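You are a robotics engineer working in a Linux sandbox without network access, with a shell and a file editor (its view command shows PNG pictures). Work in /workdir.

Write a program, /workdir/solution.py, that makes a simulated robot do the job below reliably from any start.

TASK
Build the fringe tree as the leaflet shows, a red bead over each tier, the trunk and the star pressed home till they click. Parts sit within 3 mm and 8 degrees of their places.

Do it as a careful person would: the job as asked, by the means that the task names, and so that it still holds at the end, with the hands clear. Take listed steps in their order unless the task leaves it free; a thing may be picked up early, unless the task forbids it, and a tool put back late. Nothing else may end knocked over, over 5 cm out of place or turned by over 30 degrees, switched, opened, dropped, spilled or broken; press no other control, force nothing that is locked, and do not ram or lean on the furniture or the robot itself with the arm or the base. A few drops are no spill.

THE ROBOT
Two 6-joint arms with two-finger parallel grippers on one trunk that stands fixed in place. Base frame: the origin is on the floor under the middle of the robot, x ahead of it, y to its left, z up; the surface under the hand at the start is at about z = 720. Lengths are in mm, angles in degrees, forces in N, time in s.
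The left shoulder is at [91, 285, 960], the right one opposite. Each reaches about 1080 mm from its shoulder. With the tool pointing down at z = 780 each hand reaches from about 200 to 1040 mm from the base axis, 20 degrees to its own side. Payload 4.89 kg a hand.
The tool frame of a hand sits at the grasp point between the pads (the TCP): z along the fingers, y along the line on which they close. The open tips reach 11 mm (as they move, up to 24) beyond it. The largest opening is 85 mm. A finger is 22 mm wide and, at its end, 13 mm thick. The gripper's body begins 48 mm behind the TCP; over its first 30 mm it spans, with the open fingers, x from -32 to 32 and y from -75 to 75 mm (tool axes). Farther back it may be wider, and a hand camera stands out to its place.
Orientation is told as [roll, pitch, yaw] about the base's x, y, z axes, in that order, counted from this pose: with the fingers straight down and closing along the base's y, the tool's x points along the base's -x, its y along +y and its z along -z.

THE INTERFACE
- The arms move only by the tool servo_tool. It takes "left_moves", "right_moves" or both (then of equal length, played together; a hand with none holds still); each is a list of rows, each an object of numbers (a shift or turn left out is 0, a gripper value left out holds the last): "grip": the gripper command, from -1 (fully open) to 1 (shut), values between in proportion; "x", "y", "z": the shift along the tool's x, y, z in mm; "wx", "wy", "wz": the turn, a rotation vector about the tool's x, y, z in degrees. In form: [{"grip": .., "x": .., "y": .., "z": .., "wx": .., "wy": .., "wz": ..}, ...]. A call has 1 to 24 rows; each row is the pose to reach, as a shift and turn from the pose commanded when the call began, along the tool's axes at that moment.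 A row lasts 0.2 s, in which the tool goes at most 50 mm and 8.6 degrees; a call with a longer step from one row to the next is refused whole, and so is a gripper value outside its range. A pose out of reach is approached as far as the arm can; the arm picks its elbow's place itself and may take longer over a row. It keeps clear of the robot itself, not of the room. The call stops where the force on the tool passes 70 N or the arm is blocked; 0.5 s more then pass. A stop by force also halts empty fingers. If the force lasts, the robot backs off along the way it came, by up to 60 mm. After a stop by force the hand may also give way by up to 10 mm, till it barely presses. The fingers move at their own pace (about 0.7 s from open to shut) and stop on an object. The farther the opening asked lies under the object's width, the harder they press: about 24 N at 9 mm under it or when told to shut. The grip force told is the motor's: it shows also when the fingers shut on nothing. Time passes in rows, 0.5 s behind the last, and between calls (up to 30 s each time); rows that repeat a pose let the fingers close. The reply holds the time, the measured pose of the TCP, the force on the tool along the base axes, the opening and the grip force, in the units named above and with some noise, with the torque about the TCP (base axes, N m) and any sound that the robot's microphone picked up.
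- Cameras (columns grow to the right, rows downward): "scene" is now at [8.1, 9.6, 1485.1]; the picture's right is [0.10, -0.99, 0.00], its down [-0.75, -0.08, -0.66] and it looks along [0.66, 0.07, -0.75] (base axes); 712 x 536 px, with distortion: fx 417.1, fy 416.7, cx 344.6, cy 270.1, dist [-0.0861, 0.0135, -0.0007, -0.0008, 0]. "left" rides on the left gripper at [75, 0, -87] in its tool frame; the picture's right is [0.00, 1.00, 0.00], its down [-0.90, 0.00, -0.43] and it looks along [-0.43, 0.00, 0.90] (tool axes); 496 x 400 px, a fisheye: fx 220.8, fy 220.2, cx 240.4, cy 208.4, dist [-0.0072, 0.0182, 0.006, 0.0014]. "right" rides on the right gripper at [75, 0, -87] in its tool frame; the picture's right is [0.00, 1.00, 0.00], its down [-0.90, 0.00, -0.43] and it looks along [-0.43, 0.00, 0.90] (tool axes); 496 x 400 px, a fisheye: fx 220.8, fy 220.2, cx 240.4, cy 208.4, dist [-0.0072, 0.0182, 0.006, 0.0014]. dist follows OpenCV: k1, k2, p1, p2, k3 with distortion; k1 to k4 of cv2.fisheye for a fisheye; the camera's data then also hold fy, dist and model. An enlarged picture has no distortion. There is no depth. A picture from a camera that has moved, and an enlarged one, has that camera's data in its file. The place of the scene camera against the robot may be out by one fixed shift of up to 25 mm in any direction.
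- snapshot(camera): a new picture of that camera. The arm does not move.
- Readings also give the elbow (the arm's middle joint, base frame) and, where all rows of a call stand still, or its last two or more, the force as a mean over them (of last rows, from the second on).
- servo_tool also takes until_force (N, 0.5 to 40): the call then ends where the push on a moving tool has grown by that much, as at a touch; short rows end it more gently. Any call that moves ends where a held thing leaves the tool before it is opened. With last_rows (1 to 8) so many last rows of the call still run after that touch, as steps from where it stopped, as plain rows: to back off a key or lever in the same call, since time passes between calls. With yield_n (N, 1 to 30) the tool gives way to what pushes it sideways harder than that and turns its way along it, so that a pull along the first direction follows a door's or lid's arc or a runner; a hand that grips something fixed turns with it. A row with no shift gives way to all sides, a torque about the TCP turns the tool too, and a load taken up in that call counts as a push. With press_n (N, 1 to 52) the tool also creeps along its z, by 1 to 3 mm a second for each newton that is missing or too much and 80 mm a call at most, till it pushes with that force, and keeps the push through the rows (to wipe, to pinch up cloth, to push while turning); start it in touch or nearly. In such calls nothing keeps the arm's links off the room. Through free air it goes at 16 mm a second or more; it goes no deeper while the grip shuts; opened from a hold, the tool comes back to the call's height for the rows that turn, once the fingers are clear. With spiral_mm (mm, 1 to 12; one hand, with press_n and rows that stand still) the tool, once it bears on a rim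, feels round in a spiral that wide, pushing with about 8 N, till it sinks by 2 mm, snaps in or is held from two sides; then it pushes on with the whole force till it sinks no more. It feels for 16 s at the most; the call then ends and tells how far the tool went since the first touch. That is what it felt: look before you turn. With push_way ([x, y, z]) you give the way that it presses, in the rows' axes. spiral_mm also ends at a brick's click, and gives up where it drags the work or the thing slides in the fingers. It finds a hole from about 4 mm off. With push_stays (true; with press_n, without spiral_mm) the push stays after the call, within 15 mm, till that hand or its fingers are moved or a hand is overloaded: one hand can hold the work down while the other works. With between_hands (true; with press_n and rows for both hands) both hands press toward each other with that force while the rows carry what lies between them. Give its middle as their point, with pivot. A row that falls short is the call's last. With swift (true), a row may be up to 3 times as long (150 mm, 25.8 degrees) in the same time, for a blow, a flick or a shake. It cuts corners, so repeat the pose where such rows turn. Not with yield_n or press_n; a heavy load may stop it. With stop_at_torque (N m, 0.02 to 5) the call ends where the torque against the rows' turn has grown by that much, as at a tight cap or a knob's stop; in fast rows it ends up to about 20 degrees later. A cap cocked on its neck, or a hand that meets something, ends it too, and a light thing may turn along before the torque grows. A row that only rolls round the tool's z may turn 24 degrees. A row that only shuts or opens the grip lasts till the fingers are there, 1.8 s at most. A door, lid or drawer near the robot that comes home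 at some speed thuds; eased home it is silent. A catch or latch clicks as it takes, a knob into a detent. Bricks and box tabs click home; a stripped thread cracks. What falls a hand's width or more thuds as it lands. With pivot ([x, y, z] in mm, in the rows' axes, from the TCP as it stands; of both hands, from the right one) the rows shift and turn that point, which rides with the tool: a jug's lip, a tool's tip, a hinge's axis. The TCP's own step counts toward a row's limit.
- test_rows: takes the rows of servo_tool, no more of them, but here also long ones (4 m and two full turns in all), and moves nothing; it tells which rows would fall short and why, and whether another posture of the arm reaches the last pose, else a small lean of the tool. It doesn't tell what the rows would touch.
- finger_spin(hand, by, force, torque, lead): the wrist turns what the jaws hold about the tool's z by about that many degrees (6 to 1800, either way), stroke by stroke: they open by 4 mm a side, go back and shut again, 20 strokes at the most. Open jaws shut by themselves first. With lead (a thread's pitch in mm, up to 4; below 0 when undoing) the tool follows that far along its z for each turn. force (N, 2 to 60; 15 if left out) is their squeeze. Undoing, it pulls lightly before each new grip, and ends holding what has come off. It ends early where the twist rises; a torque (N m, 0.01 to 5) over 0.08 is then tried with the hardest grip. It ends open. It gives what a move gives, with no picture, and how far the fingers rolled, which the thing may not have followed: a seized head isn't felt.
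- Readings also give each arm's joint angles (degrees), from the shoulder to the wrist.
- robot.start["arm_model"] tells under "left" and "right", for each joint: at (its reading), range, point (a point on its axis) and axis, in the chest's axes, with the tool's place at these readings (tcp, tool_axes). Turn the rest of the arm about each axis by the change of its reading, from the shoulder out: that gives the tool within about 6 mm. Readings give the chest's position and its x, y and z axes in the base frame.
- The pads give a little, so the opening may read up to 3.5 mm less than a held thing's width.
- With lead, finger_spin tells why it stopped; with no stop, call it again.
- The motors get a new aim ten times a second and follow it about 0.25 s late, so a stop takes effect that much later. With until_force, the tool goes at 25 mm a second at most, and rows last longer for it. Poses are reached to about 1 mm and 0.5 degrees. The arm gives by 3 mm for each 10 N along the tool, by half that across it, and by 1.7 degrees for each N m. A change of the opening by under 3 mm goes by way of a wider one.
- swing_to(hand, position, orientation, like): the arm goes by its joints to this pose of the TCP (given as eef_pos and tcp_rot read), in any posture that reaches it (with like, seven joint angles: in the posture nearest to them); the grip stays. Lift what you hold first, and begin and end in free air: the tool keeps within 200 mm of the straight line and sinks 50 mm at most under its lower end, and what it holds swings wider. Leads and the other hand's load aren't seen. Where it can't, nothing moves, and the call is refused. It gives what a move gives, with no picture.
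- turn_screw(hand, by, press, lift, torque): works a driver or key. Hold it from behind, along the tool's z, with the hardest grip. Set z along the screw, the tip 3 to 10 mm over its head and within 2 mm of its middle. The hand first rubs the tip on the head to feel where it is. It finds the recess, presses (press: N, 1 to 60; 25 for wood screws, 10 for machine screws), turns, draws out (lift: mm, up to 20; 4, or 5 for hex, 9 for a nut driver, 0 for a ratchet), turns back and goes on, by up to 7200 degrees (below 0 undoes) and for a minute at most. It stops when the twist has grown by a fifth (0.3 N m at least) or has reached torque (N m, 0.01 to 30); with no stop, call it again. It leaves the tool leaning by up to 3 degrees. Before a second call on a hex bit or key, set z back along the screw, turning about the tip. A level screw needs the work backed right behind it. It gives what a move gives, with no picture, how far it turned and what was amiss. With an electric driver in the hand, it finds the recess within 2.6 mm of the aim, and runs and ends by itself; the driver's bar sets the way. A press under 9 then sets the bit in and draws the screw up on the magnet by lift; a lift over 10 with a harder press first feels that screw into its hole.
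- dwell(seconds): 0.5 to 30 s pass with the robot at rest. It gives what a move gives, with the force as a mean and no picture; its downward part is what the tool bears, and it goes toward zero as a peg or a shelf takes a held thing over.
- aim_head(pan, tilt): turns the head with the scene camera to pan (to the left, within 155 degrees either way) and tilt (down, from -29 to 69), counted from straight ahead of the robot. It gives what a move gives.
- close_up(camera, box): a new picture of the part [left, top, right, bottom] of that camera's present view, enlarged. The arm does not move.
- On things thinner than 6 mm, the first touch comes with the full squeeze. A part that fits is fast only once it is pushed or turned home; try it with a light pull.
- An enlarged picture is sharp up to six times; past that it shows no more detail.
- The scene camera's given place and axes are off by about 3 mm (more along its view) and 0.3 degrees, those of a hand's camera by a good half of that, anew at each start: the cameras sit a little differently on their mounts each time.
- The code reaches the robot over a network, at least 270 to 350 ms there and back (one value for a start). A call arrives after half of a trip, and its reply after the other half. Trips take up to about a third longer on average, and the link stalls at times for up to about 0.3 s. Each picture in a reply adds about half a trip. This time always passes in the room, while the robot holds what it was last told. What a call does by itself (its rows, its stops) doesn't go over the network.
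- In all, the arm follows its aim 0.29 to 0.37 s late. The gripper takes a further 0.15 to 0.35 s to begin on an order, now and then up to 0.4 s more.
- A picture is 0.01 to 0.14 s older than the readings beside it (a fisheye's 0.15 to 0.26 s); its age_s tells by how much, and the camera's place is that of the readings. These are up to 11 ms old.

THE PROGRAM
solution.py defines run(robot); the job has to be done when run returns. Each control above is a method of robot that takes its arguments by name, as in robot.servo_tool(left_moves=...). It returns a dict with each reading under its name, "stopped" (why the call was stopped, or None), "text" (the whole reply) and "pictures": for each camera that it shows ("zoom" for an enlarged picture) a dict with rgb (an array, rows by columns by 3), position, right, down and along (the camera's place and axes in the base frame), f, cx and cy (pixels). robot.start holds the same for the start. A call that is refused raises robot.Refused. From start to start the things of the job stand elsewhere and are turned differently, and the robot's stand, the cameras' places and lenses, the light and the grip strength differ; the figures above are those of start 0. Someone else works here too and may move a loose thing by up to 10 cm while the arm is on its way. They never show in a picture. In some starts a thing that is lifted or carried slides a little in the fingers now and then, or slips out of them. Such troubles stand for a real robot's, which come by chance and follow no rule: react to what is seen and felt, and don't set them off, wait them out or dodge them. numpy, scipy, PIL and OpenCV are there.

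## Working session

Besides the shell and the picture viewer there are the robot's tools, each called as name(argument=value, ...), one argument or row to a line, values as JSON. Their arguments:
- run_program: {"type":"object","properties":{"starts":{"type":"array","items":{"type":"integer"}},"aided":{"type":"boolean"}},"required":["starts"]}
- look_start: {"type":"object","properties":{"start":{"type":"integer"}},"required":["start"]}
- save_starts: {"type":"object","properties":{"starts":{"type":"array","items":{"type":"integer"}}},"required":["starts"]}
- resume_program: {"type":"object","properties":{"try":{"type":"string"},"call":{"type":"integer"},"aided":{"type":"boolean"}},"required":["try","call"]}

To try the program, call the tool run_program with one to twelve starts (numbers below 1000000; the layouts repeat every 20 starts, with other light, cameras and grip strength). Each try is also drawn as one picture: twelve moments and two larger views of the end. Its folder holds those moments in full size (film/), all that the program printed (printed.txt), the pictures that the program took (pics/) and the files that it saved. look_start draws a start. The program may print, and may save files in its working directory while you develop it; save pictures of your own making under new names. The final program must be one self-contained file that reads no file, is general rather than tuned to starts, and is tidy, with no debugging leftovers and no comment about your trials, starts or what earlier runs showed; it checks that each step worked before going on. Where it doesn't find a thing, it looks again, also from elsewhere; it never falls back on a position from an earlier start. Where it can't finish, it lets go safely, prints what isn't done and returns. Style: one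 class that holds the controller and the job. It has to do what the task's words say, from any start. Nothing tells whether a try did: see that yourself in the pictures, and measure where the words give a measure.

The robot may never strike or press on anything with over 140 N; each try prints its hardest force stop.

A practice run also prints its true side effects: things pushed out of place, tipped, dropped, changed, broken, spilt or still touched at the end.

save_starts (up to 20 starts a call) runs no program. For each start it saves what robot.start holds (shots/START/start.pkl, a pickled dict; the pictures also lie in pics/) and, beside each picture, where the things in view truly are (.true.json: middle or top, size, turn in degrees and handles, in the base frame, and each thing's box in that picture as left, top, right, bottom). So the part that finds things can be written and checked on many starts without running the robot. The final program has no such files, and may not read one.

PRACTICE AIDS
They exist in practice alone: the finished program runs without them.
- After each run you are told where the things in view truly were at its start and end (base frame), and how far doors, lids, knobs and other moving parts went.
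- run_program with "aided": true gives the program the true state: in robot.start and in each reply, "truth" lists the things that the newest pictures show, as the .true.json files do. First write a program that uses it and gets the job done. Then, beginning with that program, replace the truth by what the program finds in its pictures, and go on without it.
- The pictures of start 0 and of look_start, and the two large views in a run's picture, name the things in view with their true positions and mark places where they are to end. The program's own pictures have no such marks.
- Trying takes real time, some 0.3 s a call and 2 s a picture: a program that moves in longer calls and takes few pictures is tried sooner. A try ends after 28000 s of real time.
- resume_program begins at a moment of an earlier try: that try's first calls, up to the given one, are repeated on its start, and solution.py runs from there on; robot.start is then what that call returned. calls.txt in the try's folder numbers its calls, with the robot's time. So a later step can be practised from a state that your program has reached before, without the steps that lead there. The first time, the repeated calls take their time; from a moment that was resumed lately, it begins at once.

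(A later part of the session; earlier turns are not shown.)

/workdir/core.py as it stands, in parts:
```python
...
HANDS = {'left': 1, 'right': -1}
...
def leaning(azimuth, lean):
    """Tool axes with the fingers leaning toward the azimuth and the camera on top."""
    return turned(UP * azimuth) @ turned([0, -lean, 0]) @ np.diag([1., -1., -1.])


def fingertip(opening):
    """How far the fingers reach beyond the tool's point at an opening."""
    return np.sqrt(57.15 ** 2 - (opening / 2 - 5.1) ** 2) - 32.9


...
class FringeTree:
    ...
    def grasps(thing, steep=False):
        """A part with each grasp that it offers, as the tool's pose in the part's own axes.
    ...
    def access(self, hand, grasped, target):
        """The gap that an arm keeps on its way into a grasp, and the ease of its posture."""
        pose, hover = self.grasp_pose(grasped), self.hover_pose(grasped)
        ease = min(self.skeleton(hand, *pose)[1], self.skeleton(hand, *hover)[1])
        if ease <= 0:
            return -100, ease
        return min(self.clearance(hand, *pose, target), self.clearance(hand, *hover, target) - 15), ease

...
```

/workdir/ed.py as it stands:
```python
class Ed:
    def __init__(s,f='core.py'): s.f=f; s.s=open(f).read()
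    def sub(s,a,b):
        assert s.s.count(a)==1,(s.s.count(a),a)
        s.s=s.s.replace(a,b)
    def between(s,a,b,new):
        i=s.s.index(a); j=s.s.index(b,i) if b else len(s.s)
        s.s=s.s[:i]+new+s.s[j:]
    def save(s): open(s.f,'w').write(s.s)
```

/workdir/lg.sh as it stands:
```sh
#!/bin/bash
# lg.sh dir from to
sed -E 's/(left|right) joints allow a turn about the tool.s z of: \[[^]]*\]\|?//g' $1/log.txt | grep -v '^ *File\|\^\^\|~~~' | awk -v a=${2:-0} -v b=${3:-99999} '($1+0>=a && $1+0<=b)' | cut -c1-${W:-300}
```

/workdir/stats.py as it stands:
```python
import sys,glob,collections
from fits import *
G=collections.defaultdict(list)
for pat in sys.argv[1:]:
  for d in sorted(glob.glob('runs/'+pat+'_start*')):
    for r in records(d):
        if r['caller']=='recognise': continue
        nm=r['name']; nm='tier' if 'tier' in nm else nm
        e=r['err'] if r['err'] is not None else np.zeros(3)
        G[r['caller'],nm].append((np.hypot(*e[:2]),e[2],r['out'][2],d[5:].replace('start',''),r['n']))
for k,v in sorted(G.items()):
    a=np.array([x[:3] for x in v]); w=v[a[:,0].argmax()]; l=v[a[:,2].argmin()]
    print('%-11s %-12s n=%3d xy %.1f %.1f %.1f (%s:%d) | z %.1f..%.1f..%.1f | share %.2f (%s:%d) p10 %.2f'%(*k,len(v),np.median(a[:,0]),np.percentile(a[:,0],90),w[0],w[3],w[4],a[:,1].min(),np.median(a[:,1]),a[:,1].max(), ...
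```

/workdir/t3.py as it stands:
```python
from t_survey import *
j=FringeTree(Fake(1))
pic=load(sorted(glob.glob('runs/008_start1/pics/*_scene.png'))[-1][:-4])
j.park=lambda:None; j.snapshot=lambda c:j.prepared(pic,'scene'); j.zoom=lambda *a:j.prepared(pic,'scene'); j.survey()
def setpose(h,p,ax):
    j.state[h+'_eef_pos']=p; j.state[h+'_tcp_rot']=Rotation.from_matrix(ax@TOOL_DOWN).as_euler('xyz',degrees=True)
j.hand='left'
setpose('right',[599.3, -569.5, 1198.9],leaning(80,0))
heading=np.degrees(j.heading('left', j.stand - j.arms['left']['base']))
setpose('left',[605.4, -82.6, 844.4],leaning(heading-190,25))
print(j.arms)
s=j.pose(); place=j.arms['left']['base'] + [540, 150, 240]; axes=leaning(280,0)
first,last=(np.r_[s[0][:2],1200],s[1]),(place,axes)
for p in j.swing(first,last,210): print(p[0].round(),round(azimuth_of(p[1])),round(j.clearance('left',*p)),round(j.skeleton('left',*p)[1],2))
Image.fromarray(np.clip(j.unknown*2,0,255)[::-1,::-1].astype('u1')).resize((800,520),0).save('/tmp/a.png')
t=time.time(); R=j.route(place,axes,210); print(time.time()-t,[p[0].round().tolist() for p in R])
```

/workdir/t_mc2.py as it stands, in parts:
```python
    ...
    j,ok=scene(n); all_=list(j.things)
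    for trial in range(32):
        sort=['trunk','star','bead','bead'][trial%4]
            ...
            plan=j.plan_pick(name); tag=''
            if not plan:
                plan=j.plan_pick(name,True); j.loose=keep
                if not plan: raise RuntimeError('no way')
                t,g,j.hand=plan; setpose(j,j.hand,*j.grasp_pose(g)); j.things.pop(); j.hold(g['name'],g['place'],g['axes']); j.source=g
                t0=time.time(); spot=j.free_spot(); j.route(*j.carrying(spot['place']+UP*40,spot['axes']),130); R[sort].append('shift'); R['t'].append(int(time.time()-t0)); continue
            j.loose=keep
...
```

```bash
cd /workdir && python - <<'E'
s=open('t_mc2.py').read()
s=s.replace("if not plan: raise RuntimeError('no way')","""if not plan:
                    u=j.unknown; G=[(h,g) for h in HANDS for g in j.grasps(th,True)]; f=lambda: round(max(j.access(h,g,th)[0] for h,g in G))
                    a=f(); j.unknown=u*0+500; b=f(); j.unknown=u; H=j.holder; j.holder=[]; c=f(); j.holder=H; T=j.things; j.things=[th]; d=f(); j.things=T; S=j.stand; j.stand=None; e_=f(); j.stand=S
                    print(n,sort,k,np.round(pl[:2]),'gap',a,'| no unknown',b,'no holder',c,'no things',d,'no tree',e_,'ease %.1f'%max(j.access(h,g,th)[1] for h,g in G),'tree dist %d'%np.linalg.norm((pl-S)[:2]))
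                continue""").replace("            j.loose=keep\n            t,g,hand=plan","            j.loose=keep; continue\n            t,g,hand=plan").replace("range(32)","range(16)")
open('/tmp/t3.py','w').write("import sys; sys.path.insert(0,'/workdir')\n"+s)
E
(python /tmp/t3.py 0 & python /tmp/t3.py 1; wait) | sort -k2,2 | head -70
```

```text
0 bead 2 [693. 444.] gap -13 | no unknown -1 no holder -13 no things -13 no tree -13 ease 1.0 tree dist 328
0 bead 2 [760. 482.] gap -29 | no unknown 45 no holder -29 no things -29 no tree -29 ease 1.0 tree dist 395
10 bead 6 [655. 394.] gap -29 | no unknown 26 no holder -29 no things -29 no tree -29 ease 1.0 tree dist 333
11 bead 2 [812. 385.] gap -22 | no unknown 45 no holder -22 no things -22 no tree -22 ease 1.0 tree dist 355
14 bead 6 [525.  67.] gap -27 | no unknown -27 no holder -27 no things -27 no tree 45 ease 1.0 tree dist 71
15 bead 8 [571.  72.] gap -32 | no unknown -32 no holder -32 no things -32 no tree 45 ease 1.0 tree dist 86
16 bead 2 [455.   6.] gap -28 | no unknown -28 no holder -28 no things -28 no tree 45 ease 1.0 tree dist 80
16 bead 4 [291. 373.] gap -15 | no unknown -15 no holder -15 no things -15 no tree -15 ease 1.0 tree dist 426
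17 bead 10 [475.  54.] gap -23 | no unknown -23 no holder -23 no things -23 no tree 45 ease 1.0 tree dist 124
17 bead 2 [666. 177.] gap -4 | no unknown -4 no holder -4 no things -4 no tree -4 ease 1.0 tree dist 107
18 bead 6 [499. -11.] gap -17 | no unknown -17 no holder -17 no things -17 no tree 13 ease 1.0 tree dist 122
18 bead 6 [526.  32.] gap -17 | no unknown -17 no holder -17 no things -17 no tree 41 ease 1.0 tree dist 108
19 bead 10 [635. 413.] gap -29 | no unknown 45 no holder -29 no things -29 no tree -29 ease 1.0 tree dist 400
19 bead 8 [681. 423.] gap -29 | no unknown 45 no holder -29 no things -29 no tree -29 ease 1.0 tree dist 438
2 bead 10 [741. 344.] gap -29 | no unknown 45 no holder -29 no things -29 no tree -29 ease 1.0 tree dist 319
2 bead 8 [634.   0.] gap -13 | no unknown -13 no holder -13 no things -13 no tree 45 ease 1.0 tree dist 142
4 bead 4 [606. -66.] gap -31 | no unknown -31 no holder -31 no things -31 no tree 45 ease 1.0 tree dist 81
4 bead 6 [410.  -0.] gap 2 | no unknown 2 no holder 2 no things 15 no tree 2 ease 1.0 tree dist 128
4 bead 8 [769. -83.] gap -15 | no unknown 45 no holder -15 no things -15 no tree -15 ease 1.0 tree dist 245
5 bead 10 [532. 450.] gap -17 | no unknown 45 no holder -17 no things -17 no tree -17 ease 1.0 tree dist 511
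6 bead 2 [538.  96.] gap -7 | no unknown -7 no holder -7 no things -7 no tree 45 ease 1.0 tree dist 86
7 bead 2 [756. 200.] gap -14 | no unknown 25 no holder -14 no things -14 no tree -14 ease 1.0 tree dist 276
7 bead 8 [788. 247.] gap -21 | no unknown 45 no holder -21 no things -21 no tree -21 ease 1.0 tree dist 332
1 star 11 [ 668. -408.] gap -1 | no unknown -1 no holder 37 no things -1 no tree -1 ease 1.0 tree dist 356
10 star 11 [ 669. -243.] gap -13 | no unknown -13 no holder 37 no things -13 no tree -13 ease 1.0 tree dist 580
14 star 11 [ 628. -378.] gap -6 | no unknown -6 no holder 37 no things -6 no tree -6 ease 1.0 tree dist 498
16 star 11 [ 542. -125.] gap -17 | no unknown -17 no holder -17 no things -17 no tree 37 ease 1.0 tree dist 146
17 star 11 [ 545. -358.] gap -3 | no unknown -3 no holder 37 no things -3 no tree -3 ease 1.0 tree dist 461
19 star 11 [ 666. -373.] gap -6 | no unknown -6 no holder 37 no things -6 no tree -6 ease 1.0 tree dist 554
19 star 11 [ 666. -378.] gap 0 | no unknown 0 no holder 37 no things 0 no tree 0 ease 1.0 tree dist 559
2 star 11 [ 513. -326.] gap -4 | no unknown -4 no holder 37 no things -4 no tree -4 ease 1.0 tree dist 427
3 star 11 [ 741. -433.] gap -11 | no unknown -11 no holder 37 no things -11 no tree -11 ease 1.0 tree dist 384
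4 star 11 [ 476. -365.] gap -13 | no unknown -13 no holder 37 no things -13 no tree -13 ease 1.0 tree dist 313
4 star 11 [ 615. -186.] gap -9 | no unknown -9 no holder -9 no things -9 no tree 37 ease 1.0 tree dist 157
5 star 11 [ 631. -244.] gap -13 | no unknown -13 no holder 34 no things -13 no tree -13 ease 1.0 tree dist 195
6 star 11 [ 672. -378.] gap 2 | no unknown 2 no holder 37 no things 2 no tree 2 ease 1.0 tree dist 414
6 star 11 [ 776. -336.] gap -13 | no unknown -13 no holder 37 no things -13 no tree -13 ease 1.0 tree dist 425
7 star 11 [ 663. -425.] gap 1 | no unknown 1 no holder 37 no things 1 no tree 1 ease 1.0 tree dist 399
0 trunk 0 [ 757. -111.] gap -16 | no unknown -16 no holder -16 no things -3 no tree -16 ease 1.0 tree dist 338
0 trunk 0 [ 830. -281.] gap -17 | no unknown -17 no holder -17 no things -7 no tree -17 ease 1.0 tree dist 518
0 trunk 0 [ 947. -155.] gap -17 | no unknown -7 no holder -17 no things -17 no tree -17 ease 1.0 tree dist 506
1 trunk 0 [ 695. -382.] gap 1 | no unknown 1 no holder 1 no things 8 no tree 1 ease 1.0 tree dist 337
10 trunk 0 [ 618. -227.] gap -9 | no unknown -9 no holder -9 no things -7 no tree -9 ease 1.0 tree dist 540
10 trunk 0 [ 621. -170.] gap -17 | no unknown -17 no holder -17 no things -7 no tree -17 ease 1.0 tree dist 493
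11 trunk 0 [ 840. -315.] gap -17 | no unknown -17 no holder -17 no things -7 no tree -17 ease 1.0 tree dist 523
11 trunk 0 [ 915. -356.] gap -100 | no unknown -100 no holder -100 no things -100 no tree -100 ease -0.6 tree dist 599
12 trunk 0 [ 731. -185.] gap -7 | no unknown -7 no holder 43 no things -7 no tree -7 ease 1.0 tree dist 323
13 trunk 0 [ 886. -178.] gap -100 | no unknown -100 no holder -100 no things -100 no tree -100 ease -0.0 tree dist 323
15 trunk 0 [ 641. -191.] gap 1 | no unknown 1 no holder 1 no things 43 no tree 1 ease 1.0 tree dist 277
17 trunk 0 [ 589. -152.] gap -12 | no unknown -12 no holder -12 no things 5 no tree -12 ease 1.0 tree dist 252
2 trunk 0 [ 795. -269.] gap -4 | no unknown -4 no holder 43 no things -4 no tree -4 ease 1.0 tree dist 453
3 trunk 0 [ 773. -497.] gap -9 | no unknown -9 no holder -9 no things 4 no tree -9 ease 1.0 tree dist 453
3 trunk 0 [ 779. -460.] gap -17 | no unknown -17 no holder -17 no things -7 no tree -17 ease 1.0 tree dist 419
6 trunk 0 [ 744. -394.] gap -7 | no unknown -7 no holder 29 no things -7 no tree -7 ease 1.0 tree dist 457
```

```bash
cd /workdir && python - <<'E'
from ed import Ed
e=Ed()
e.sub('''            frames = [leaning(0, 90), leaning(180, -90)] * name.startswith('fallen')
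            return [dict(thing, grasp=([5.5 - fingertip(width), 0, z + 14], frame)) for frame in frames]
''','''            frames = [leaning(90 - 90 * side, side * lean) for side in (1, -1) for lean in (90, 68, 112)]
            return [dict(thing, grasp=([6 - 11 * abs(frame[0, 0]), 0, z + 14] - frame[:, 2] * fingertip(width), frame))
                    for frame in frames if name.startswith('fallen')]
''')
e.save()
E
(python /tmp/t3.py 0 & python /tmp/t3.py 1; wait) | awk '{print $2}' | sort | uniq -c; cat core.py dev.py > solution.py
```

```text
     19 bead
      9 star
      9 trunk
```

run_program(
  starts=[23,36,37,38,39,32,20,22,24,25,26,21],
  aided=true,
)

```text
start 23: the program ran to its end; ended at 685 s after 330 calls; force stops 0; side effects: none; picture: runs/016_start23/film.png
truly, at the start (base frame, mm): tree stand middle [666.0, -56.0, 743.0], turned -85.0 degrees; largest fringe tier middle [710.0, -232.0, 744.0], turned -92.0 degrees; spacer bead middle [534.0, 291.0, 727.0], turned -116.0 degrees; large fringe tier middle [763.0, 179.0, 742.0], turned 67.0 degrees; spacer bead middle [588.0, 225.0, 727.0], turned 60.0 degrees; medium fringe tier middle [497.0, -151.0, 740.0], turned -164.0 degrees; spacer bead middle [625.0, 371.0, 727.0], turned 70.0 degrees; small fringe tier middle [829.0, -88.0, 738.0], turned 143.0 degrees; spacer bead middle [757.0, 67.0, 727.0], turned 80.0 degrees; smallest fringe tier middle [482.0, -382.0, 736.0], turned 106.0 degrees; spacer bead middle [450.0, -53.0, 727.0], turned 125.0 degrees; tree trunk middle [791.0, -383.0, 832.0], turned -104.0 degrees; wooden star middle [714.0, -364.0, 779.0], turned -104.0 degrees; trunk holder middle [752.0, -373.0, 740.0], turned -104.0 degrees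; tree leaflet middle [979.0, 210.0, 853.0], turned -90.0 degrees; blue cord arch middle [715.0, 471.0, 770.0], turned 0.0 degrees
truly, at the end (base frame, mm): tree stand middle [666.0, -56.0, 743.0], turned -85.0 degrees; largest fringe tier middle [666.0, -55.0, 794.0], turned -93.0 degrees; spacer bead middle [666.0, -55.0, 880.0], turned -115.0 degrees; large fringe tier middle [666.0, -55.0, 823.0], turned 57.0 degrees; spacer bead middle [666.0, -55.0, 907.0], turned 60.0 degrees; medium fringe tier middle [666.0, -56.0, 852.0], turned 177.0 degrees; spacer bead middle [666.0, -56.0, 933.0], turned 0.0 degrees; small fringe tier middle [666.0, -55.0, 881.0], turned 142.0 degrees; spacer bead middle [666.0, -55.0, 853.0], turned 79.0 degrees; smallest fringe tier middle [666.0, -55.0, 910.0], turned 106.0 degrees; spacer bead middle [666.0, -55.0, 826.0], turned 128.0 degrees; tree trunk middle [666.0, -56.0, 848.0], turned -94.0 degrees; wooden star middle [666.0, -56.0, 973.0], turned -90.0 degrees; orange cord arch middle [715.0, 559.0, 798.0], turned 0.0 degrees; green cord arch middle [715.0, 515.0, 784.0], turned 0.0 degrees; blue cord arch middle [715.0, 471.0, 770.0], turned 0.0 degrees

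start 36: the program ran to its end; ended at 696 s after 324 calls; force stops 0; side effects: none; picture: runs/016_start36/film.png
truly, at the start (base frame, mm): tree stand middle [534.0, 22.0, 743.0], turned 10.0 degrees; largest fringe tier middle [782.0, -67.0, 744.0], turned 34.0 degrees; spacer bead middle [356.0, -94.0, 727.0], turned -65.0 degrees; large fringe tier middle [360.0, 397.0, 742.0], turned 171.0 degrees; spacer bead middle [651.0, 84.0, 727.0], turned 86.0 degrees; medium fringe tier middle [329.0, 23.0, 740.0], turned -68.0 degrees; spacer bead middle [606.0, 433.0, 727.0], turned -106.0 degrees; small fringe tier middle [560.0, 286.0, 738.0], turned 58.0 degrees; spacer bead middle [320.0, 246.0, 727.0], turned 48.0 degrees; smallest fringe tier middle [373.0, -255.0, 736.0], turned 120.0 degrees; spacer bead middle [368.0, 184.0, 727.0], turned -66.0 degrees; tree trunk middle [688.0, -276.0, 832.0], turned -117.0 degrees; wooden star middle [616.0, -240.0, 779.0], turned -117.0 degrees; trunk holder middle [652.0, -258.0, 740.0], turned -117.0 degrees; tree leaflet middle [825.0, 347.0, 853.0], turned -88.0 degrees; blue cord arch middle [565.0, 571.0, 770.0], turned 0.0 degrees
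truly, at the end (base frame, mm): tree stand middle [533.0, 22.0, 743.0], turned 10.0 degrees; largest fringe tier middle [533.0, 22.0, 794.0], turned 32.0 degrees; spacer bead middle [533.0, 23.0, 826.0], turned -75.0 degrees; large fringe tier middle [533.0, 22.0, 823.0], turned 170.0 degrees; spacer bead middle [534.0, 22.0, 880.0], turned 85.0 degrees; medium fringe tier middle [534.0, 22.0, 852.0], turned -69.0 degrees; spacer bead middle [534.0, 22.0, 933.0], turned -107.0 degrees; small fringe tier middle [533.0, 22.0, 881.0], turned 57.0 degrees; spacer bead middle [534.0, 22.0, 907.0], turned 40.0 degrees; smallest fringe tier middle [534.0, 22.0, 910.0], turned 118.0 degrees; spacer bead middle [533.0, 22.0, 853.0], turned -36.0 degrees; tree trunk middle [533.0, 22.0, 848.0], turned -106.0 degrees; wooden star middle [533.0, 22.0, 973.0], turned -90.0 degrees; orange cord arch middle [565.0, 659.0, 798.0], turned 0.0 degrees; green cord arch middle [565.0, 615.0, 784.0], turned 0.0 degrees; blue cord arch middle [565.0, 571.0, 770.0], turned 0.0 degrees

start 37: the program ran to its end; ended at 637 s after 310 calls; force stops 0; side effects: none; picture: runs/016_start37/film.png
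truly, at the start (base frame, mm): tree stand middle [590.0, 101.0, 743.0], turned -89.0 degrees; largest fringe tier middle [766.0, -41.0, 744.0], turned 125.0 degrees; spacer bead middle [446.0, 333.0, 727.0], turned 28.0 degrees; large fringe tier middle [563.0, 266.0, 742.0], turned -13.0 degrees; spacer bead middle [430.0, 106.0, 727.0], turned -175.0 degrees; medium fringe tier middle [556.0, -80.0, 740.0], turned 49.0 degrees; spacer bead middle [452.0, -56.0, 727.0], turned 137.0 degrees; small fringe tier middle [695.0, 427.0, 738.0], turned -28.0 degrees; spacer bead middle [346.0, 434.0, 727.0], turned -98.0 degrees; smallest fringe tier middle [384.0, -228.0, 736.0], turned 41.0 degrees; spacer bead middle [728.0, 267.0, 727.0], turned -93.0 degrees; tree trunk middle [698.0, -247.0, 832.0], turned -65.0 degrees; wooden star middle [626.0, -281.0, 779.0], turned -65.0 degrees; trunk holder middle [662.0, -264.0, 740.0], turned -65.0 degrees; tree leaflet middle [879.0, 360.0, 853.0], turned -90.0 degrees
truly, at the end (base frame, mm): tree stand middle [590.0, 100.0, 743.0], turned -89.0 degrees; largest fringe tier middle [590.0, 101.0, 794.0], turned 145.0 degrees; spacer bead middle [590.0, 100.0, 907.0], turned 30.0 degrees; large fringe tier middle [590.0, 101.0, 823.0], turned -12.0 degrees; spacer bead middle [590.0, 100.0, 826.0], turned -175.0 degrees; medium fringe tier middle [590.0, 101.0, 852.0], turned 49.0 degrees; spacer bead middle [589.0, 100.0, 880.0], turned 111.0 degrees; small fringe tier middle [591.0, 101.0, 881.0], turned -58.0 degrees; spacer bead middle [590.0, 100.0, 933.0], turned -100.0 degrees; smallest fringe tier middle [589.0, 100.0, 910.0], turned 40.0 degrees; spacer bead middle [590.0, 101.0, 853.0], turned -105.0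 degrees; tree trunk middle [590.0, 100.0, 848.0], turned -86.0 degrees; wooden star middle [590.0, 100.0, 973.0], turned -80.0 degrees; orange cord arch middle [615.0, 709.0, 798.0], turned 0.0 degrees; green cord arch middle [615.0, 665.0, 784.0], turned 0.0 degrees; blue cord arch middle [615.0, 621.0, 770.0], turned 0.0 degrees

start 38: the program ran to its end; ended at 676 s after 316 calls; force stops 0; side effects: none; picture: runs/016_start38/film.png
truly, at the start (base frame, mm): tree stand middle [437.0, 95.0, 743.0], turned -125.0 degrees; largest fringe tier middle [420.0, -277.0, 744.0], turned -71.0 degrees; spacer bead middle [583.0, 180.0, 727.0], turned -68.0 degrees; large fringe tier middle [569.0, 292.0, 742.0], turned 93.0 degrees; spacer bead middle [684.0, 181.0, 727.0], turned -81.0 degrees; medium fringe tier middle [791.0, 21.0, 740.0], turned 83.0 degrees; spacer bead middle [427.0, 212.0, 727.0], turned -39.0 degrees; small fringe tier middle [353.0, 410.0, 738.0], turned 116.0 degrees; spacer bead middle [571.0, 59.0, 727.0], turned -177.0 degrees; smallest fringe tier middle [592.0, -240.0, 736.0], turned -154.0 degrees; spacer bead middle [472.0, 433.0, 727.0], turned 176.0 degrees; tree trunk middle [614.0, -87.0, 832.0], turned -59.0 degrees; wooden star middle [545.0, -128.0, 779.0], turned -59.0 degrees; trunk holder middle [579.0, -107.0, 740.0], turned -59.0 degrees; tree leaflet middle [819.0, 425.0, 853.0], turned -93.0 degrees
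truly, at the end (base frame, mm): tree stand middle [436.0, 95.0, 743.0], turned -125.0 degrees; largest fringe tier middle [436.0, 94.0, 794.0], turned -100.0 degrees; spacer bead middle [436.0, 95.0, 853.0], turned -87.0 degrees; large fringe tier middle [436.0, 94.0, 823.0], turned 84.0 degrees; spacer bead middle [436.0, 94.0, 907.0], turned -52.0 degrees; medium fringe tier middle [436.0, 95.0, 852.0], turned 84.0 degrees; spacer bead middle [435.0, 95.0, 826.0], turned -37.0 degrees; small fringe tier middle [436.0, 94.0, 881.0], turned 117.0 degrees; spacer bead middle [436.0, 94.0, 880.0], turned 173.0 degrees; smallest fringe tier middle [436.0, 94.0, 910.0], turned -132.0 degrees; spacer bead middle [436.0, 95.0, 933.0], turned 149.0 degrees; tree trunk middle [436.0, 95.0, 848.0], turned -79.0 degrees; wooden star middle [436.0, 95.0, 973.0], turned -80.0 degrees; orange cord arch middle [565.0, 709.0, 798.0], turned 0.0 degrees; green cord arch middle [565.0, 665.0, 784.0], turned 0.0 degrees; blue cord arch middle [565.0, 621.0, 770.0], turned 0.0 degrees

start 39: the program ran to its end; ended at 688 s after 326 calls; force stops 0; side effects: none; picture: runs/016_start39/film.png
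truly, at the start (base frame, mm): tree stand middle [380.0, 103.0, 743.0], turned -110.0 degrees; largest fringe tier middle [723.0, -107.0, 744.0], turned -142.0 degrees; spacer bead middle [491.0, 10.0, 727.0], turned 88.0 degrees; large fringe tier middle [596.0, 170.0, 742.0], turned 135.0 degrees; spacer bead middle [389.0, 267.0, 727.0], turned -54.0 degrees; medium fringe tier middle [458.0, -107.0, 740.0], turned 125.0 degrees; spacer bead middle [655.0, 352.0, 727.0], turned -68.0 degrees; small fringe tier middle [302.0, 307.0, 738.0], turned -45.0 degrees; spacer bead middle [482.0, 219.0, 727.0], turned 176.0 degrees; smallest fringe tier middle [438.0, -332.0, 736.0], turned 171.0 degrees; spacer bead middle [477.0, 380.0, 727.0], turned -99.0 degrees; tree trunk middle [615.0, -276.0, 832.0], turned -59.0 degrees; wooden star middle [546.0, -317.0, 779.0], turned -59.0 degrees; trunk holder middle [580.0, -296.0, 740.0], turned -59.0 degrees; tree leaflet middle [829.0, 260.0, 853.0], turned -90.0 degrees; blue cord arch middle [565.0, 521.0, 770.0], turned 0.0 degrees
truly, at the end (base frame, mm): tree stand middle [380.0, 102.0, 743.0], turned -110.0 degrees; largest fringe tier middle [379.0, 102.0, 794.0], turned -132.0 degrees; spacer bead middle [380.0, 102.0, 826.0], turned 100.0 degrees; large fringe tier middle [379.0, 102.0, 823.0], turned 75.0 degrees; spacer bead middle [380.0, 102.0, 880.0], turned -70.0 degrees; medium fringe tier middle [380.0, 103.0, 852.0], turned 134.0 degrees; spacer bead middle [380.0, 102.0, 933.0], turned -30.0 degrees; small fringe tier middle [380.0, 102.0, 881.0], turned -46.0 degrees; spacer bead middle [380.0, 102.0, 853.0], turned 147.0 degrees; smallest fringe tier middle [380.0, 102.0, 910.0], turned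 170.0 degrees; spacer bead middle [380.0, 102.0, 907.0], turned -101.0 degrees; tree trunk middle [380.0, 102.0, 848.0], turned -81.0 degrees; wooden star middle [380.0, 102.0, 973.0], turned -69.0 degrees; orange cord arch middle [565.0, 609.0, 798.0], turned 0.0 degrees; green cord arch middle [565.0, 565.0, 784.0], turned 0.0 degrees; blue cord arch middle [565.0, 521.0, 770.0], turned 0.0 degrees

start 32: the program ran to its end; ended at 738 s after 347 calls; force stops 0; side effects: none; picture: runs/016_start32/film.png
truly, at the start (base frame, mm): tree stand middle [598.0, 110.0, 743.0], turned 6.0 degrees; largest fringe tier middle [581.0, -105.0, 744.0], turned -90.0 degrees; spacer bead middle [733.0, 150.0, 727.0], turned -40.0 degrees; large fringe tier middle [376.0, 375.0, 742.0], turned -33.0 degrees; spacer bead middle [457.0, 129.0, 727.0], turned -43.0 degrees; medium fringe tier middle [303.0, -125.0, 740.0], turned -116.0 degrees; spacer bead middle [449.0, -56.0, 727.0], turned -98.0 degrees; small fringe tier middle [631.0, 353.0, 738.0], turned -118.0 degrees; spacer bead middle [521.0, 336.0, 727.0], turned 67.0 degrees; smallest fringe tier middle [891.0, -134.0, 736.0], turned -45.0 degrees; spacer bead middle [478.0, 180.0, 727.0], turned -99.0 degrees; tree trunk middle [631.0, -243.0, 832.0], turned -81.0 degrees; wooden star middle [552.0, -255.0, 779.0], turned -81.0 degrees; tree leaflet middle [867.0, 348.0, 853.0], turned -89.0 degrees; trunk holder middle [591.0, -249.0, 740.0], turned -81.0 degrees; blue cord arch middle [615.0, 621.0, 770.0], turned 0.0 degrees
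truly, at the end (base frame, mm): tree stand middle [599.0, 109.0, 743.0], turned 6.0 degrees; largest fringe tier middle [599.0, 109.0, 794.0], turned -80.0 degrees; spacer bead middle [599.0, 110.0, 933.0], turned -42.0 degrees; large fringe tier middle [599.0, 109.0, 823.0], turned -32.0 degrees; medium fringe tier middle [599.0, 109.0, 852.0], turned -115.0 degrees; small fringe tier middle [599.0, 109.0, 881.0], turned -148.0 degrees; smallest fringe tier middle [599.0, 110.0, 910.0], turned -44.0 degrees; tree trunk middle [599.0, 109.0, 848.0], turned -81.0 degrees; wooden star middle [599.0, 109.0, 973.0], turned -80.0 degrees; orange cord arch middle [615.0, 709.0, 798.0], turned 0.0 degrees; green cord arch middle [615.0, 665.0, 784.0], turned 0.0 degrees; blue cord arch middle [615.0, 621.0, 770.0], turned 0.0 degrees
the fingers met something on their way to the bead
the fingers met something on their way to the bead

start 20: the program ran to its end; ended at 279 s after 145 calls; force stops 0; side effects: none; picture: runs/016_start20/film.png
truly, at the start (base frame, mm): tree stand middle [543.0, 151.0, 743.0], turned 165.0 degrees; largest fringe tier middle [713.0, 34.0, 744.0], turned 86.0 degrees; spacer bead middle [562.0, 281.0, 727.0], turned -162.0 degrees; large fringe tier middle [723.0, 221.0, 742.0], turned 47.0 degrees; spacer bead middle [437.0, 297.0, 727.0], turned 3.0 degrees; medium fringe tier middle [453.0, -21.0, 740.0], turned -76.0 degrees; spacer bead middle [753.0, 436.0, 727.0], turned -37.0 degrees; small fringe tier middle [635.0, 418.0, 738.0], turned 132.0 degrees; spacer bead middle [524.0, 406.0, 727.0], turned 92.0 degrees; smallest fringe tier middle [401.0, -136.0, 736.0], turned -179.0 degrees; spacer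 bead middle [513.0, 351.0, 727.0], turned 69.0 degrees; tree trunk middle [826.0, -186.0, 832.0], turned -64.0 degrees; wooden star middle [754.0, -221.0, 779.0], turned -64.0 degrees; tree leaflet middle [929.0, 360.0, 853.0], turned -90.0 degrees; blue cord arch middle [665.0, 621.0, 770.0], turned 0.0 degrees; green cord arch middle [665.0, 665.0, 784.0], turned 0.0 degrees
truly, at the end (base frame, mm): tree stand middle [543.0, 151.0, 743.0], turned 165.0 degrees; largest fringe tier middle [713.0, 34.0, 744.0], turned 86.0 degrees; spacer bead middle [562.0, 281.0, 727.0], turned -162.0 degrees; large fringe tier middle [723.0, 221.0, 742.0], turned 47.0 degrees; spacer bead middle [437.0, 297.0, 727.0], turned 3.0 degrees; medium fringe tier middle [453.0, -21.0, 740.0], turned -76.0 degrees; spacer bead middle [753.0, 436.0, 727.0], turned -37.0 degrees; small fringe tier middle [635.0, 418.0, 738.0], turned 132.0 degrees; spacer bead middle [524.0, 406.0, 727.0], turned 92.0 degrees; smallest fringe tier middle [401.0, -136.0, 736.0], turned -179.0 degrees; spacer bead middle [513.0, 351.0, 727.0], turned 69.0 degrees; tree trunk middle [826.0, -186.0, 832.0], turned -64.0 degrees; wooden star middle [754.0, -221.0, 779.0], turned -64.0 degrees; orange cord arch middle [665.0, 709.0, 798.0], turned 0.0 degrees; green cord arch middle [665.0, 665.0, 784.0], turned 0.0 degrees; blue cord arch middle [665.0, 621.0, 770.0], turned 0.0 degrees
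no stand is to be seen
no stand is to be seen
no stand is to be seen
no stand is to be seen
no stand is to be seen
no stand is to be seen
no stand is to be seen
not mounted: trunk, largest tier, bead, large tier, bead, medium tier, bead, small tier, bead, smallest tier, bead, star

start 22: the program ran to its end; ended at 834 s after 416 calls; force stops 0; side effects: none; picture: runs/016_start22/film.png
truly, at the start (base frame, mm): tree stand middle [533.0, 101.0, 743.0], turned 72.0 degrees; largest fringe tier middle [787.0, -120.0, 744.0], turned -97.0 degrees; spacer bead middle [769.0, -16.0, 727.0], turned -29.0 degrees; large fringe tier middle [719.0, 140.0, 742.0], turned 41.0 degrees; spacer bead middle [743.0, 397.0, 727.0], turned 159.0 degrees; medium fringe tier middle [613.0, -143.0, 740.0], turned 132.0 degrees; spacer bead middle [658.0, -40.0, 727.0], turned -145.0 degrees; small fringe tier middle [668.0, 298.0, 738.0], turned -174.0 degrees; spacer bead middle [471.0, 223.0, 727.0], turned 26.0 degrees; smallest fringe tier middle [425.0, -246.0, 736.0], turned -98.0 degrees; spacer bead middle [553.0, 371.0, 727.0], turned 46.0 degrees; tree trunk middle [666.0, -330.0, 832.0], turned -56.0 degrees; wooden star middle [600.0, -376.0, 779.0], turned -56.0 degrees; trunk holder middle [633.0, -353.0, 740.0], turned -56.0 degrees; blue cord arch middle [665.0, 521.0, 770.0], turned 0.0 degrees; green cord arch middle [665.0, 565.0, 784.0], turned 0.0 degrees
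truly, at the end (base frame, mm): tree stand middle [533.0, 100.0, 743.0], turned 72.0 degrees; largest fringe tier middle [533.0, 100.0, 794.0], turned -96.0 degrees; large fringe tier middle [533.0, 100.0, 823.0], turned 41.0 degrees; medium fringe tier middle [533.0, 100.0, 852.0], turned 133.0 degrees; small fringe tier middle [533.0, 100.0, 881.0], turned 135.0 degrees; smallest fringe tier middle [533.0, 100.0, 910.0], turned -99.0 degrees; spacer bead middle [520.0, 385.0, 730.0], turned -145.0 degrees; tree trunk middle [533.0, 100.0, 848.0], turned -86.0 degrees; wooden star middle [601.0, -375.0, 779.0], turned -56.0 degrees; orange cord arch middle [665.0, 609.0, 798.0], turned 0.0 degrees; green cord arch middle [665.0, 565.0, 784.0], turned 0.0 degrees; blue cord arch middle [665.0, 521.0, 770.0], turned 0.0 degrees
the bead did not reach its seat
the bead slipped out of the fingers
no bead is to be seen
no bead is to be seen
no bead is to be seen
no bead is to be seen
no bead is to be seen
no bead is to be seen
no bead is to be seen
not mounted: bead, star

start 24: the program ran to its end; ended at 647 s after 314 calls; force stops 0; side effects: none; picture: runs/016_start24/film.png
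truly, at the start (base frame, mm): tree stand middle [525.0, -56.0, 743.0], turned -87.0 degrees; largest fringe tier middle [720.0, -182.0, 744.0], turned -15.0 degrees; spacer bead middle [412.0, 75.0, 727.0], turned -26.0 degrees; large fringe tier middle [622.0, 115.0, 742.0], turned 122.0 degrees; spacer bead middle [685.0, -19.0, 727.0], turned -165.0 degrees; medium fringe tier middle [560.0, -202.0, 740.0], turned 179.0 degrees; spacer bead middle [371.0, -239.0, 727.0], turned 28.0 degrees; small fringe tier middle [627.0, 298.0, 738.0], turned 134.0 degrees; spacer bead middle [467.0, 256.0, 727.0], turned -25.0 degrees; smallest fringe tier middle [365.0, -35.0, 736.0], turned 168.0 degrees; spacer bead middle [357.0, 105.0, 727.0], turned -113.0 degrees; tree trunk middle [642.0, -337.0, 832.0], turned -95.0 degrees; wooden star middle [562.0, -329.0, 779.0], turned -95.0 degrees; trunk holder middle [602.0, -333.0, 740.0], turned -95.0 degrees; tree leaflet middle [831.0, 201.0, 853.0], turned -90.0 degrees; blue cord arch middle [565.0, 471.0, 770.0], turned 0.0 degrees
truly, at the end (base frame, mm): tree stand middle [524.0, -56.0, 743.0], turned -87.0 degrees; largest fringe tier middle [524.0, -56.0, 794.0], turned 36.0 degrees; spacer bead middle [525.0, -56.0, 826.0], turned -27.0 degrees; large fringe tier middle [524.0, -57.0, 823.0], turned 103.0 degrees; spacer bead middle [525.0, -57.0, 853.0], turned -162.0 degrees; medium fringe tier middle [525.0, -56.0, 852.0], turned 150.0 degrees; spacer bead middle [525.0, -56.0, 907.0], turned 2.0 degrees; small fringe tier middle [525.0, -56.0, 881.0], turned 124.0 degrees; spacer bead middle [525.0, -56.0, 933.0], turned 53.0 degrees; smallest fringe tier middle [525.0, -57.0, 910.0], turned 167.0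 degrees; spacer bead middle [525.0, -56.0, 880.0], turned -90.0 degrees; tree trunk middle [524.0, -56.0, 848.0], turned -106.0 degrees; wooden star middle [524.0, -56.0, 973.0], turned -100.0 degrees; orange cord arch middle [565.0, 559.0, 798.0], turned 0.0 degrees; green cord arch middle [565.0, 515.0, 784.0], turned 0.0 degrees; blue cord arch middle [565.0, 471.0, 770.0], turned 0.0 degrees

start 25: the program ran to its end; ended at 671 s after 315 calls; force stops 0; side effects: none; picture: runs/016_start25/film.png
truly, at the start (base frame, mm): tree stand middle [563.0, -60.0, 743.0], turned -175.0 degrees; largest fringe tier middle [753.0, -126.0, 744.0], turned 133.0 degrees; spacer bead middle [511.0, 407.0, 727.0], turned 156.0 degrees; large fringe tier middle [690.0, 165.0, 742.0], turned 113.0 degrees; spacer bead middle [582.0, 218.0, 727.0], turned -93.0 degrees; medium fringe tier middle [498.0, -342.0, 740.0], turned 92.0 degrees; spacer bead middle [585.0, 72.0, 727.0], turned -108.0 degrees; small fringe tier middle [743.0, 335.0, 738.0], turned -108.0 degrees; spacer bead middle [671.0, 35.0, 727.0], turned -34.0 degrees; smallest fringe tier middle [626.0, -427.0, 736.0], turned -125.0 degrees; spacer bead middle [593.0, 370.0, 727.0], turned 93.0 degrees; tree trunk middle [709.0, -276.0, 832.0], turned -64.0 degrees; wooden star middle [637.0, -311.0, 779.0], turned -64.0 degrees; trunk holder middle [673.0, -294.0, 740.0], turned -64.0 degrees; tree leaflet middle [929.0, 260.0, 853.0], turned -90.0 degrees; blue cord arch middle [665.0, 521.0, 770.0], turned 0.0 degrees
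truly, at the end (base frame, mm): tree stand middle [563.0, -60.0, 743.0], turned -175.0 degrees; largest fringe tier middle [564.0, -59.0, 794.0], turned 164.0 degrees; spacer bead middle [563.0, -60.0, 907.0], turned 83.0 degrees; large fringe tier middle [564.0, -60.0, 823.0], turned 113.0 degrees; spacer bead middle [564.0, -60.0, 880.0], turned -92.0 degrees; medium fringe tier middle [564.0, -60.0, 852.0], turned 93.0 degrees; spacer bead middle [564.0, -60.0, 826.0], turned -127.0 degrees; small fringe tier middle [563.0, -60.0, 881.0], turned -148.0 degrees; spacer bead middle [563.0, -60.0, 853.0], turned -34.0 degrees; smallest fringe tier middle [564.0, -60.0, 910.0], turned -126.0 degrees; spacer bead middle [563.0, -60.0, 933.0], turned 40.0 degrees; tree trunk middle [563.0, -60.0, 848.0], turned -105.0 degrees; wooden star middle [563.0, -60.0, 973.0], turned -100.0 degrees; orange cord arch middle [665.0, 609.0, 798.0], turned 0.0 degrees; green cord arch middle [665.0, 565.0, 784.0], turned 0.0 degrees; blue cord arch middle [665.0, 521.0, 770.0], turned 0.0 degrees

start 26: the program ran to its end; ended at 679 s after 316 calls; force stops 0; side effects: none; picture: runs/016_start26/film.png
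truly, at the start (base frame, mm): tree stand middle [528.0, 11.0, 743.0], turned -81.0 degrees; largest fringe tier middle [721.0, -14.0, 744.0], turned 95.0 degrees; spacer bead middle [487.0, 277.0, 727.0], turned -89.0 degrees; large fringe tier middle [626.0, 214.0, 742.0], turned 137.0 degrees; spacer bead middle [436.0, 292.0, 727.0], turned -178.0 degrees; medium fringe tier middle [480.0, -153.0, 740.0], turned 70.0 degrees; spacer bead middle [464.0, 127.0, 727.0], turned -120.0 degrees; small fringe tier middle [547.0, 398.0, 738.0], turned -134.0 degrees; spacer bead middle [420.0, 413.0, 727.0], turned -72.0 degrees; smallest fringe tier middle [674.0, -138.0, 736.0], turned 90.0 degrees; spacer bead middle [344.0, 63.0, 727.0], turned -53.0 degrees; tree trunk middle [718.0, -288.0, 832.0], turned -124.0 degrees; wooden star middle [652.0, -243.0, 779.0], turned -124.0 degrees; trunk holder middle [685.0, -265.0, 740.0], turned -124.0 degrees; tree leaflet middle [829.0, 310.0, 853.0], turned -90.0 degrees
truly, at the end (base frame, mm): tree stand middle [528.0, 12.0, 743.0], turned -81.0 degrees; largest fringe tier middle [528.0, 12.0, 794.0], turned 117.0 degrees; spacer bead middle [528.0, 12.0, 880.0], turned -149.0 degrees; large fringe tier middle [528.0, 12.0, 823.0], turned 97.0 degrees; spacer bead middle [529.0, 12.0, 907.0], turned -126.0 degrees; medium fringe tier middle [528.0, 12.0, 852.0], turned 70.0 degrees; spacer bead middle [528.0, 12.0, 826.0], turned -114.0 degrees; small fringe tier middle [529.0, 12.0, 881.0], turned 176.0 degrees; spacer bead middle [529.0, 11.0, 933.0], turned -12.0 degrees; smallest fringe tier middle [529.0, 11.0, 910.0], turned 139.0 degrees; spacer bead middle [528.0, 12.0, 853.0], turned -53.0 degrees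; tree trunk middle [528.0, 12.0, 848.0], turned -110.0 degrees; wooden star middle [528.0, 12.0, 973.0], turned -90.0 degrees; orange cord arch middle [565.0, 659.0, 798.0], turned 0.0 degrees; green cord arch middle [565.0, 615.0, 784.0], turned 0.0 degrees; blue cord arch middle [565.0, 571.0, 770.0], turned 0.0 degrees

start 21: the program ran to its end; ended at 677 s after 324 calls; force stops 0; side effects: none; picture: runs/016_start21/film.png
truly, at the start (base frame, mm): tree stand middle [582.0, -63.0, 743.0], turned -172.0 degrees; largest fringe tier middle [865.0, -71.0, 744.0], turned 62.0 degrees; spacer bead middle [522.0, 124.0, 727.0], turned -34.0 degrees; large fringe tier middle [618.0, 139.0, 742.0], turned -172.0 degrees; spacer bead middle [465.0, 69.0, 727.0], turned -37.0 degrees; medium fringe tier middle [336.0, -102.0, 740.0], turned -14.0 degrees; spacer bead middle [500.0, 301.0, 727.0], turned -133.0 degrees; small fringe tier middle [682.0, 301.0, 738.0], turned -172.0 degrees; spacer bead middle [483.0, 200.0, 727.0], turned -14.0 degrees; smallest fringe tier middle [473.0, -219.0, 736.0], turned 21.0 degrees; spacer bead middle [462.0, 135.0, 727.0], turned 65.0 degrees; tree trunk middle [656.0, -308.0, 832.0], turned -97.0 degrees; wooden star middle [576.0, -298.0, 779.0], turned -97.0 degrees; trunk holder middle [616.0, -303.0, 740.0], turned -97.0 degrees; tree leaflet middle [879.0, 260.0, 853.0], turned -90.0 degrees; blue cord arch middle [615.0, 521.0, 770.0], turned 0.0 degrees
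truly, at the end (base frame, mm): tree stand middle [581.0, -63.0, 743.0], turned -172.0 degrees; largest fringe tier middle [582.0, -63.0, 794.0], turned 62.0 degrees; spacer bead middle [581.0, -63.0, 853.0], turned -29.0 degrees; large fringe tier middle [582.0, -64.0, 823.0], turned -172.0 degrees; spacer bead middle [582.0, -63.0, 826.0], turned -36.0 degrees; medium fringe tier middle [581.0, -63.0, 852.0], turned -14.0 degrees; spacer bead middle [582.0, -63.0, 933.0], turned -137.0 degrees; small fringe tier middle [582.0, -63.0, 881.0], turned 157.0 degrees; spacer bead middle [582.0, -63.0, 907.0], turned -13.0 degrees; smallest fringe tier middle [582.0, -63.0, 910.0], turned 21.0 degrees; spacer bead middle [582.0, -63.0, 880.0], turned 136.0 degrees; tree trunk middle [581.0, -63.0, 848.0], turned -108.0 degrees; wooden star middle [581.0, -63.0, 973.0], turned -100.0 degrees; orange cord arch middle [615.0, 609.0, 798.0], turned 0.0 degrees; green cord arch middle [615.0, 565.0, 784.0], turned 0.0 degrees; blue cord arch middle [615.0, 521.0, 770.0], turned 0.0 degrees
```

```bash
cd /workdir && W=200 ./lg.sh runs/016_start20 0 30 | grep -v servo | head -30; echo; grep -n '!!' runs/016_start22/log.txt | head -3; echo; grep '!!' runs/016_start32/log.txt; python stats.py 016; ls runs/016_start20/pics | head -12
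```

```text
   0    0.0  prepare
   3   11.3      aim_head {'pan': 0, 'tilt': 49} 
   3   11.3   survey
   5   11.3    REC stand scene [830.0, -202.0] -> None 0.7s 0.15 #1 stand ERR [291.6, -415.2, 0.0] tilt 0/0
   6   11.3    REC stand scene [483.0, 118.0] -> None 0.4s 0.38 #2 stand ERR [-10.5, -19.1, -0.0] tilt 0/0
   7   11.3    REC stand scene [213.0, 3.0] -> None 0.3s 0.06 #3 stand ERR [-269.7, -127.4, 0.0] tilt 0/0
   8   11.3    REC stand scene [192.0, 150.0] -> None 0.4s 0.00 #4 stand ERR [-350.8, -0.8, 0.0] tilt 0/0
   9   11.3    REC stand scene [582.0, 706.0] -> None 0.4s 0.10 #5 stand ERR [66.5, 580.5, 0.0] tilt 0/0
  10   11.3    REC tier scene [374.0, -148.0] -> smallest tier 2.7s 0.82 #6 smallest tier ERR [-8.1, -12.4, 0.5] tilt 0/0; 0.47 #8 medium tier 
  11   11.3    REC tier scene [431.0, -33.0] -> medium tier 1.9s 0.80 #12 medium tier ERR [-8.5, -14.4, -0.0] tilt 0/0; 0.47 #11 small tier 
  12   11.3    REC tier scene [606.0, 373.0] -> small tier 1.2s 0.88 #15 small tier ERR [-12.2, -22.3, -0.0] tilt 0/0; 0.49 #16 large tier 
  13   11.3    REC tier scene [675.0, 31.0] -> largest tier 5.1s 0.83 #23 largest tier ERR [4.4, -14.9, -20.5] tilt 1/0; 0.61 #18 large tier 
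  14   11.3    REC tier scene [683.0, 197.0] -> large tier 2.5s 0.89 #26 large tier ERR [7.7, -11.7, -23.8] tilt 1/0
  15   11.3    REC bead scene [540.0, 257.0] -> bead 0.1s 0.81 #31 bead ERR [-11.4, -20.0, 0.5] tilt 0/0
  16   11.3    REC bead scene [418.0, 271.0] -> bead 0.1s 0.91 #32 bead ERR [-9.3, -19.9, 0.5] tilt 0/0
  17   11.3    REC bead scene [502.0, 375.0] -> bead 0.1s 0.96 #33 bead ERR [-11.0, -21.6, 0.5] tilt 0/0
  18   11.3    REC bead scene [493.0, 324.0] -> bead 0.1s 0.93 #34 bead ERR [-10.0, -20.5, 0.5] tilt 0/0
  19   11.3    REC bead scene [723.0, 403.0] -> bead 0.1s 0.81 #35 bead ERR [-15.4, -23.2, 0.5] tilt 0/0
  20   11.3    REC star scene [769.0, -236.0] -> star 1.7s 0.80 #40 star ERR [-15.7, -10.0, 0.5] tilt 0/0; 0.23 #44 fallen star 
  21   11.3    REC trunk scene [213.0, 43.0] -> None 16.8s 0.63 #56 fallen trunk ERR [-601.7, 166.8, -103.7] tilt 87/0; 0.03 #46 trunk 
  22   11.3    REC trunk scene [830.0, -202.0] -> trunk 0.3s 0.93 #57 trunk ERR [-17.1, -10.0, -0.0] tilt 0/0
  22   11.3   things smallest(392, -148) medium(444, -35) small(622, 395) largest(698, 18) large(708, 202) bead(550, 261) bead(427, 277) bead(512, 384) bead(502, 330) bead(737, 412) star(738, -230) tr
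  22   11.3   !! prepare RuntimeError('no stand is to be seen')
  22   11.3  prepare
  23   59.0      aim_head {'pan': 12, 'tilt': 49} 
  23   59.0   survey
  25   59.0    REC stand scene [479.0, 138.0] -> None 0.3s 0.39 #58 stand ERR [-10.3, -17.8, -0.0] tilt 0/0
  26   59.0    REC stand scene [213.0, 104.0] -> None 0.3s 0.06 #59 stand ERR [-270.2, -72.0, 0.0] tilt 0/0
  27   59.0    REC stand scene [831.0, -199.0] -> None 0.3s 0.12 #60 stand ERR [290.7, -414.9, 0.0] tilt 0/0
  28   59.0    REC stand scene [212.0, 55.0] -> None 0.3s 0.05 #61 stand ERR [-270.2, -102.6, 0.0] tilt 0/0

408: 252  520.3   !! mount bead RuntimeError('the bead did not reach its seat')
416: 257  535.6   !! mount bead RuntimeError('the bead slipped out of the fingers')
517: 322  662.5   !! mount bead RuntimeError('no bead is to be seen')

 233  492.5   !! mount bead RuntimeError('the fingers met something on their way to the bead')
 293  622.9   !! mount bead RuntimeError('the fingers met something on their way to the bead')
find_tip    trunk        n=120 xy 0.8 1.4 2.0 (016_23:95) | z 0.4..0.7..0.9 | share 0.59 (016_26:126) p10 0.76
find_tree   trunk        n=142 xy 1.7 2.5 451.0 (016_22:50) | z 0.4..0.7..16.9 | share 0.64 (016_38:101) p10 0.72
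inspect     bead         n= 55 xy 0.8 1.2 1.5 (016_39:95) | z -2.1..0.7..3.2 | share 0.60 (016_23:105) p10 0.84
inspect     star         n= 10 xy 0.7 1.0 1.4 (016_36:131) | z 1.0..1.5..2.9 | share 0.81 (016_25:138) p10 0.84
inspect     tier         n= 55 xy 0.8 1.6 1.9 (016_39:84) | z -2.0..1.2..2.2 | share 0.47 (016_39:126) p10 0.56
inspect     trunk        n= 11 xy 1.1 1.4 1.7 (016_39:70) | z 0.6..1.9..2.9 | share 0.94 (016_39:70) p10 0.95
locate      bead         n=114 xy 0.7 1.3 1.8 (016_37:77) | z 0.9..1.2..1.4 | share 0.61 (016_25:94) p10 0.72
locate      star         n= 20 xy 0.7 1.4 1.5 (016_39:141) | z 0.9..1.2..1.4 | share 0.76 (016_36:128) p10 0.80
locate      tier         n=110 xy 0.8 1.6 2.0 (016_37:124) | z 0.4..0.8..1.4 | share 0.87 (016_39:125) p10 0.93
locate      trunk        n= 22 xy 0.7 1.0 4.4 (016_26:71) | z 0.4..0.7..0.9 | share 0.72 (016_26:71) p10 0.80
plant_trunk stand        n= 11 xy 1.0 1.5 1.7 (016_39:68) | z 0.4..0.7..0.9 | share 0.77 (016_39:68) p10 0.80
side_view   stand        n= 11 xy 0.9 1.2 1.3 (016_39:69) | z 0.4..0.7..0.9 | share 0.91 (016_21:69) p10 0.94
side_view   trunk        n= 19 xy 2.0 2.2 2.4 (016_22:136) | z 0.4..0.9..0.9 | share 0.36 (016_22:153) p10 0.36
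sight_stand stand        n=110 xy 2.0 13.3 19.8 (016_39:29) | z -16.6..-2.2..3.1 | share 0.96 (016_26:41) p10 0.99
sits        trunk        n=  9 xy 0.8 0.9 1.4 (016_32:129) | z 0.7..0.9..0.9 | share 0.00 (016_22:137) p10 0.00
000_left.json
000_left.png
000_right.json
000_right.png
000_scene.json
000_scene.png
006_scene.json
006_scene.png
007_zoom.json
007_zoom.png
008_zoom.json
008_zoom.png
```

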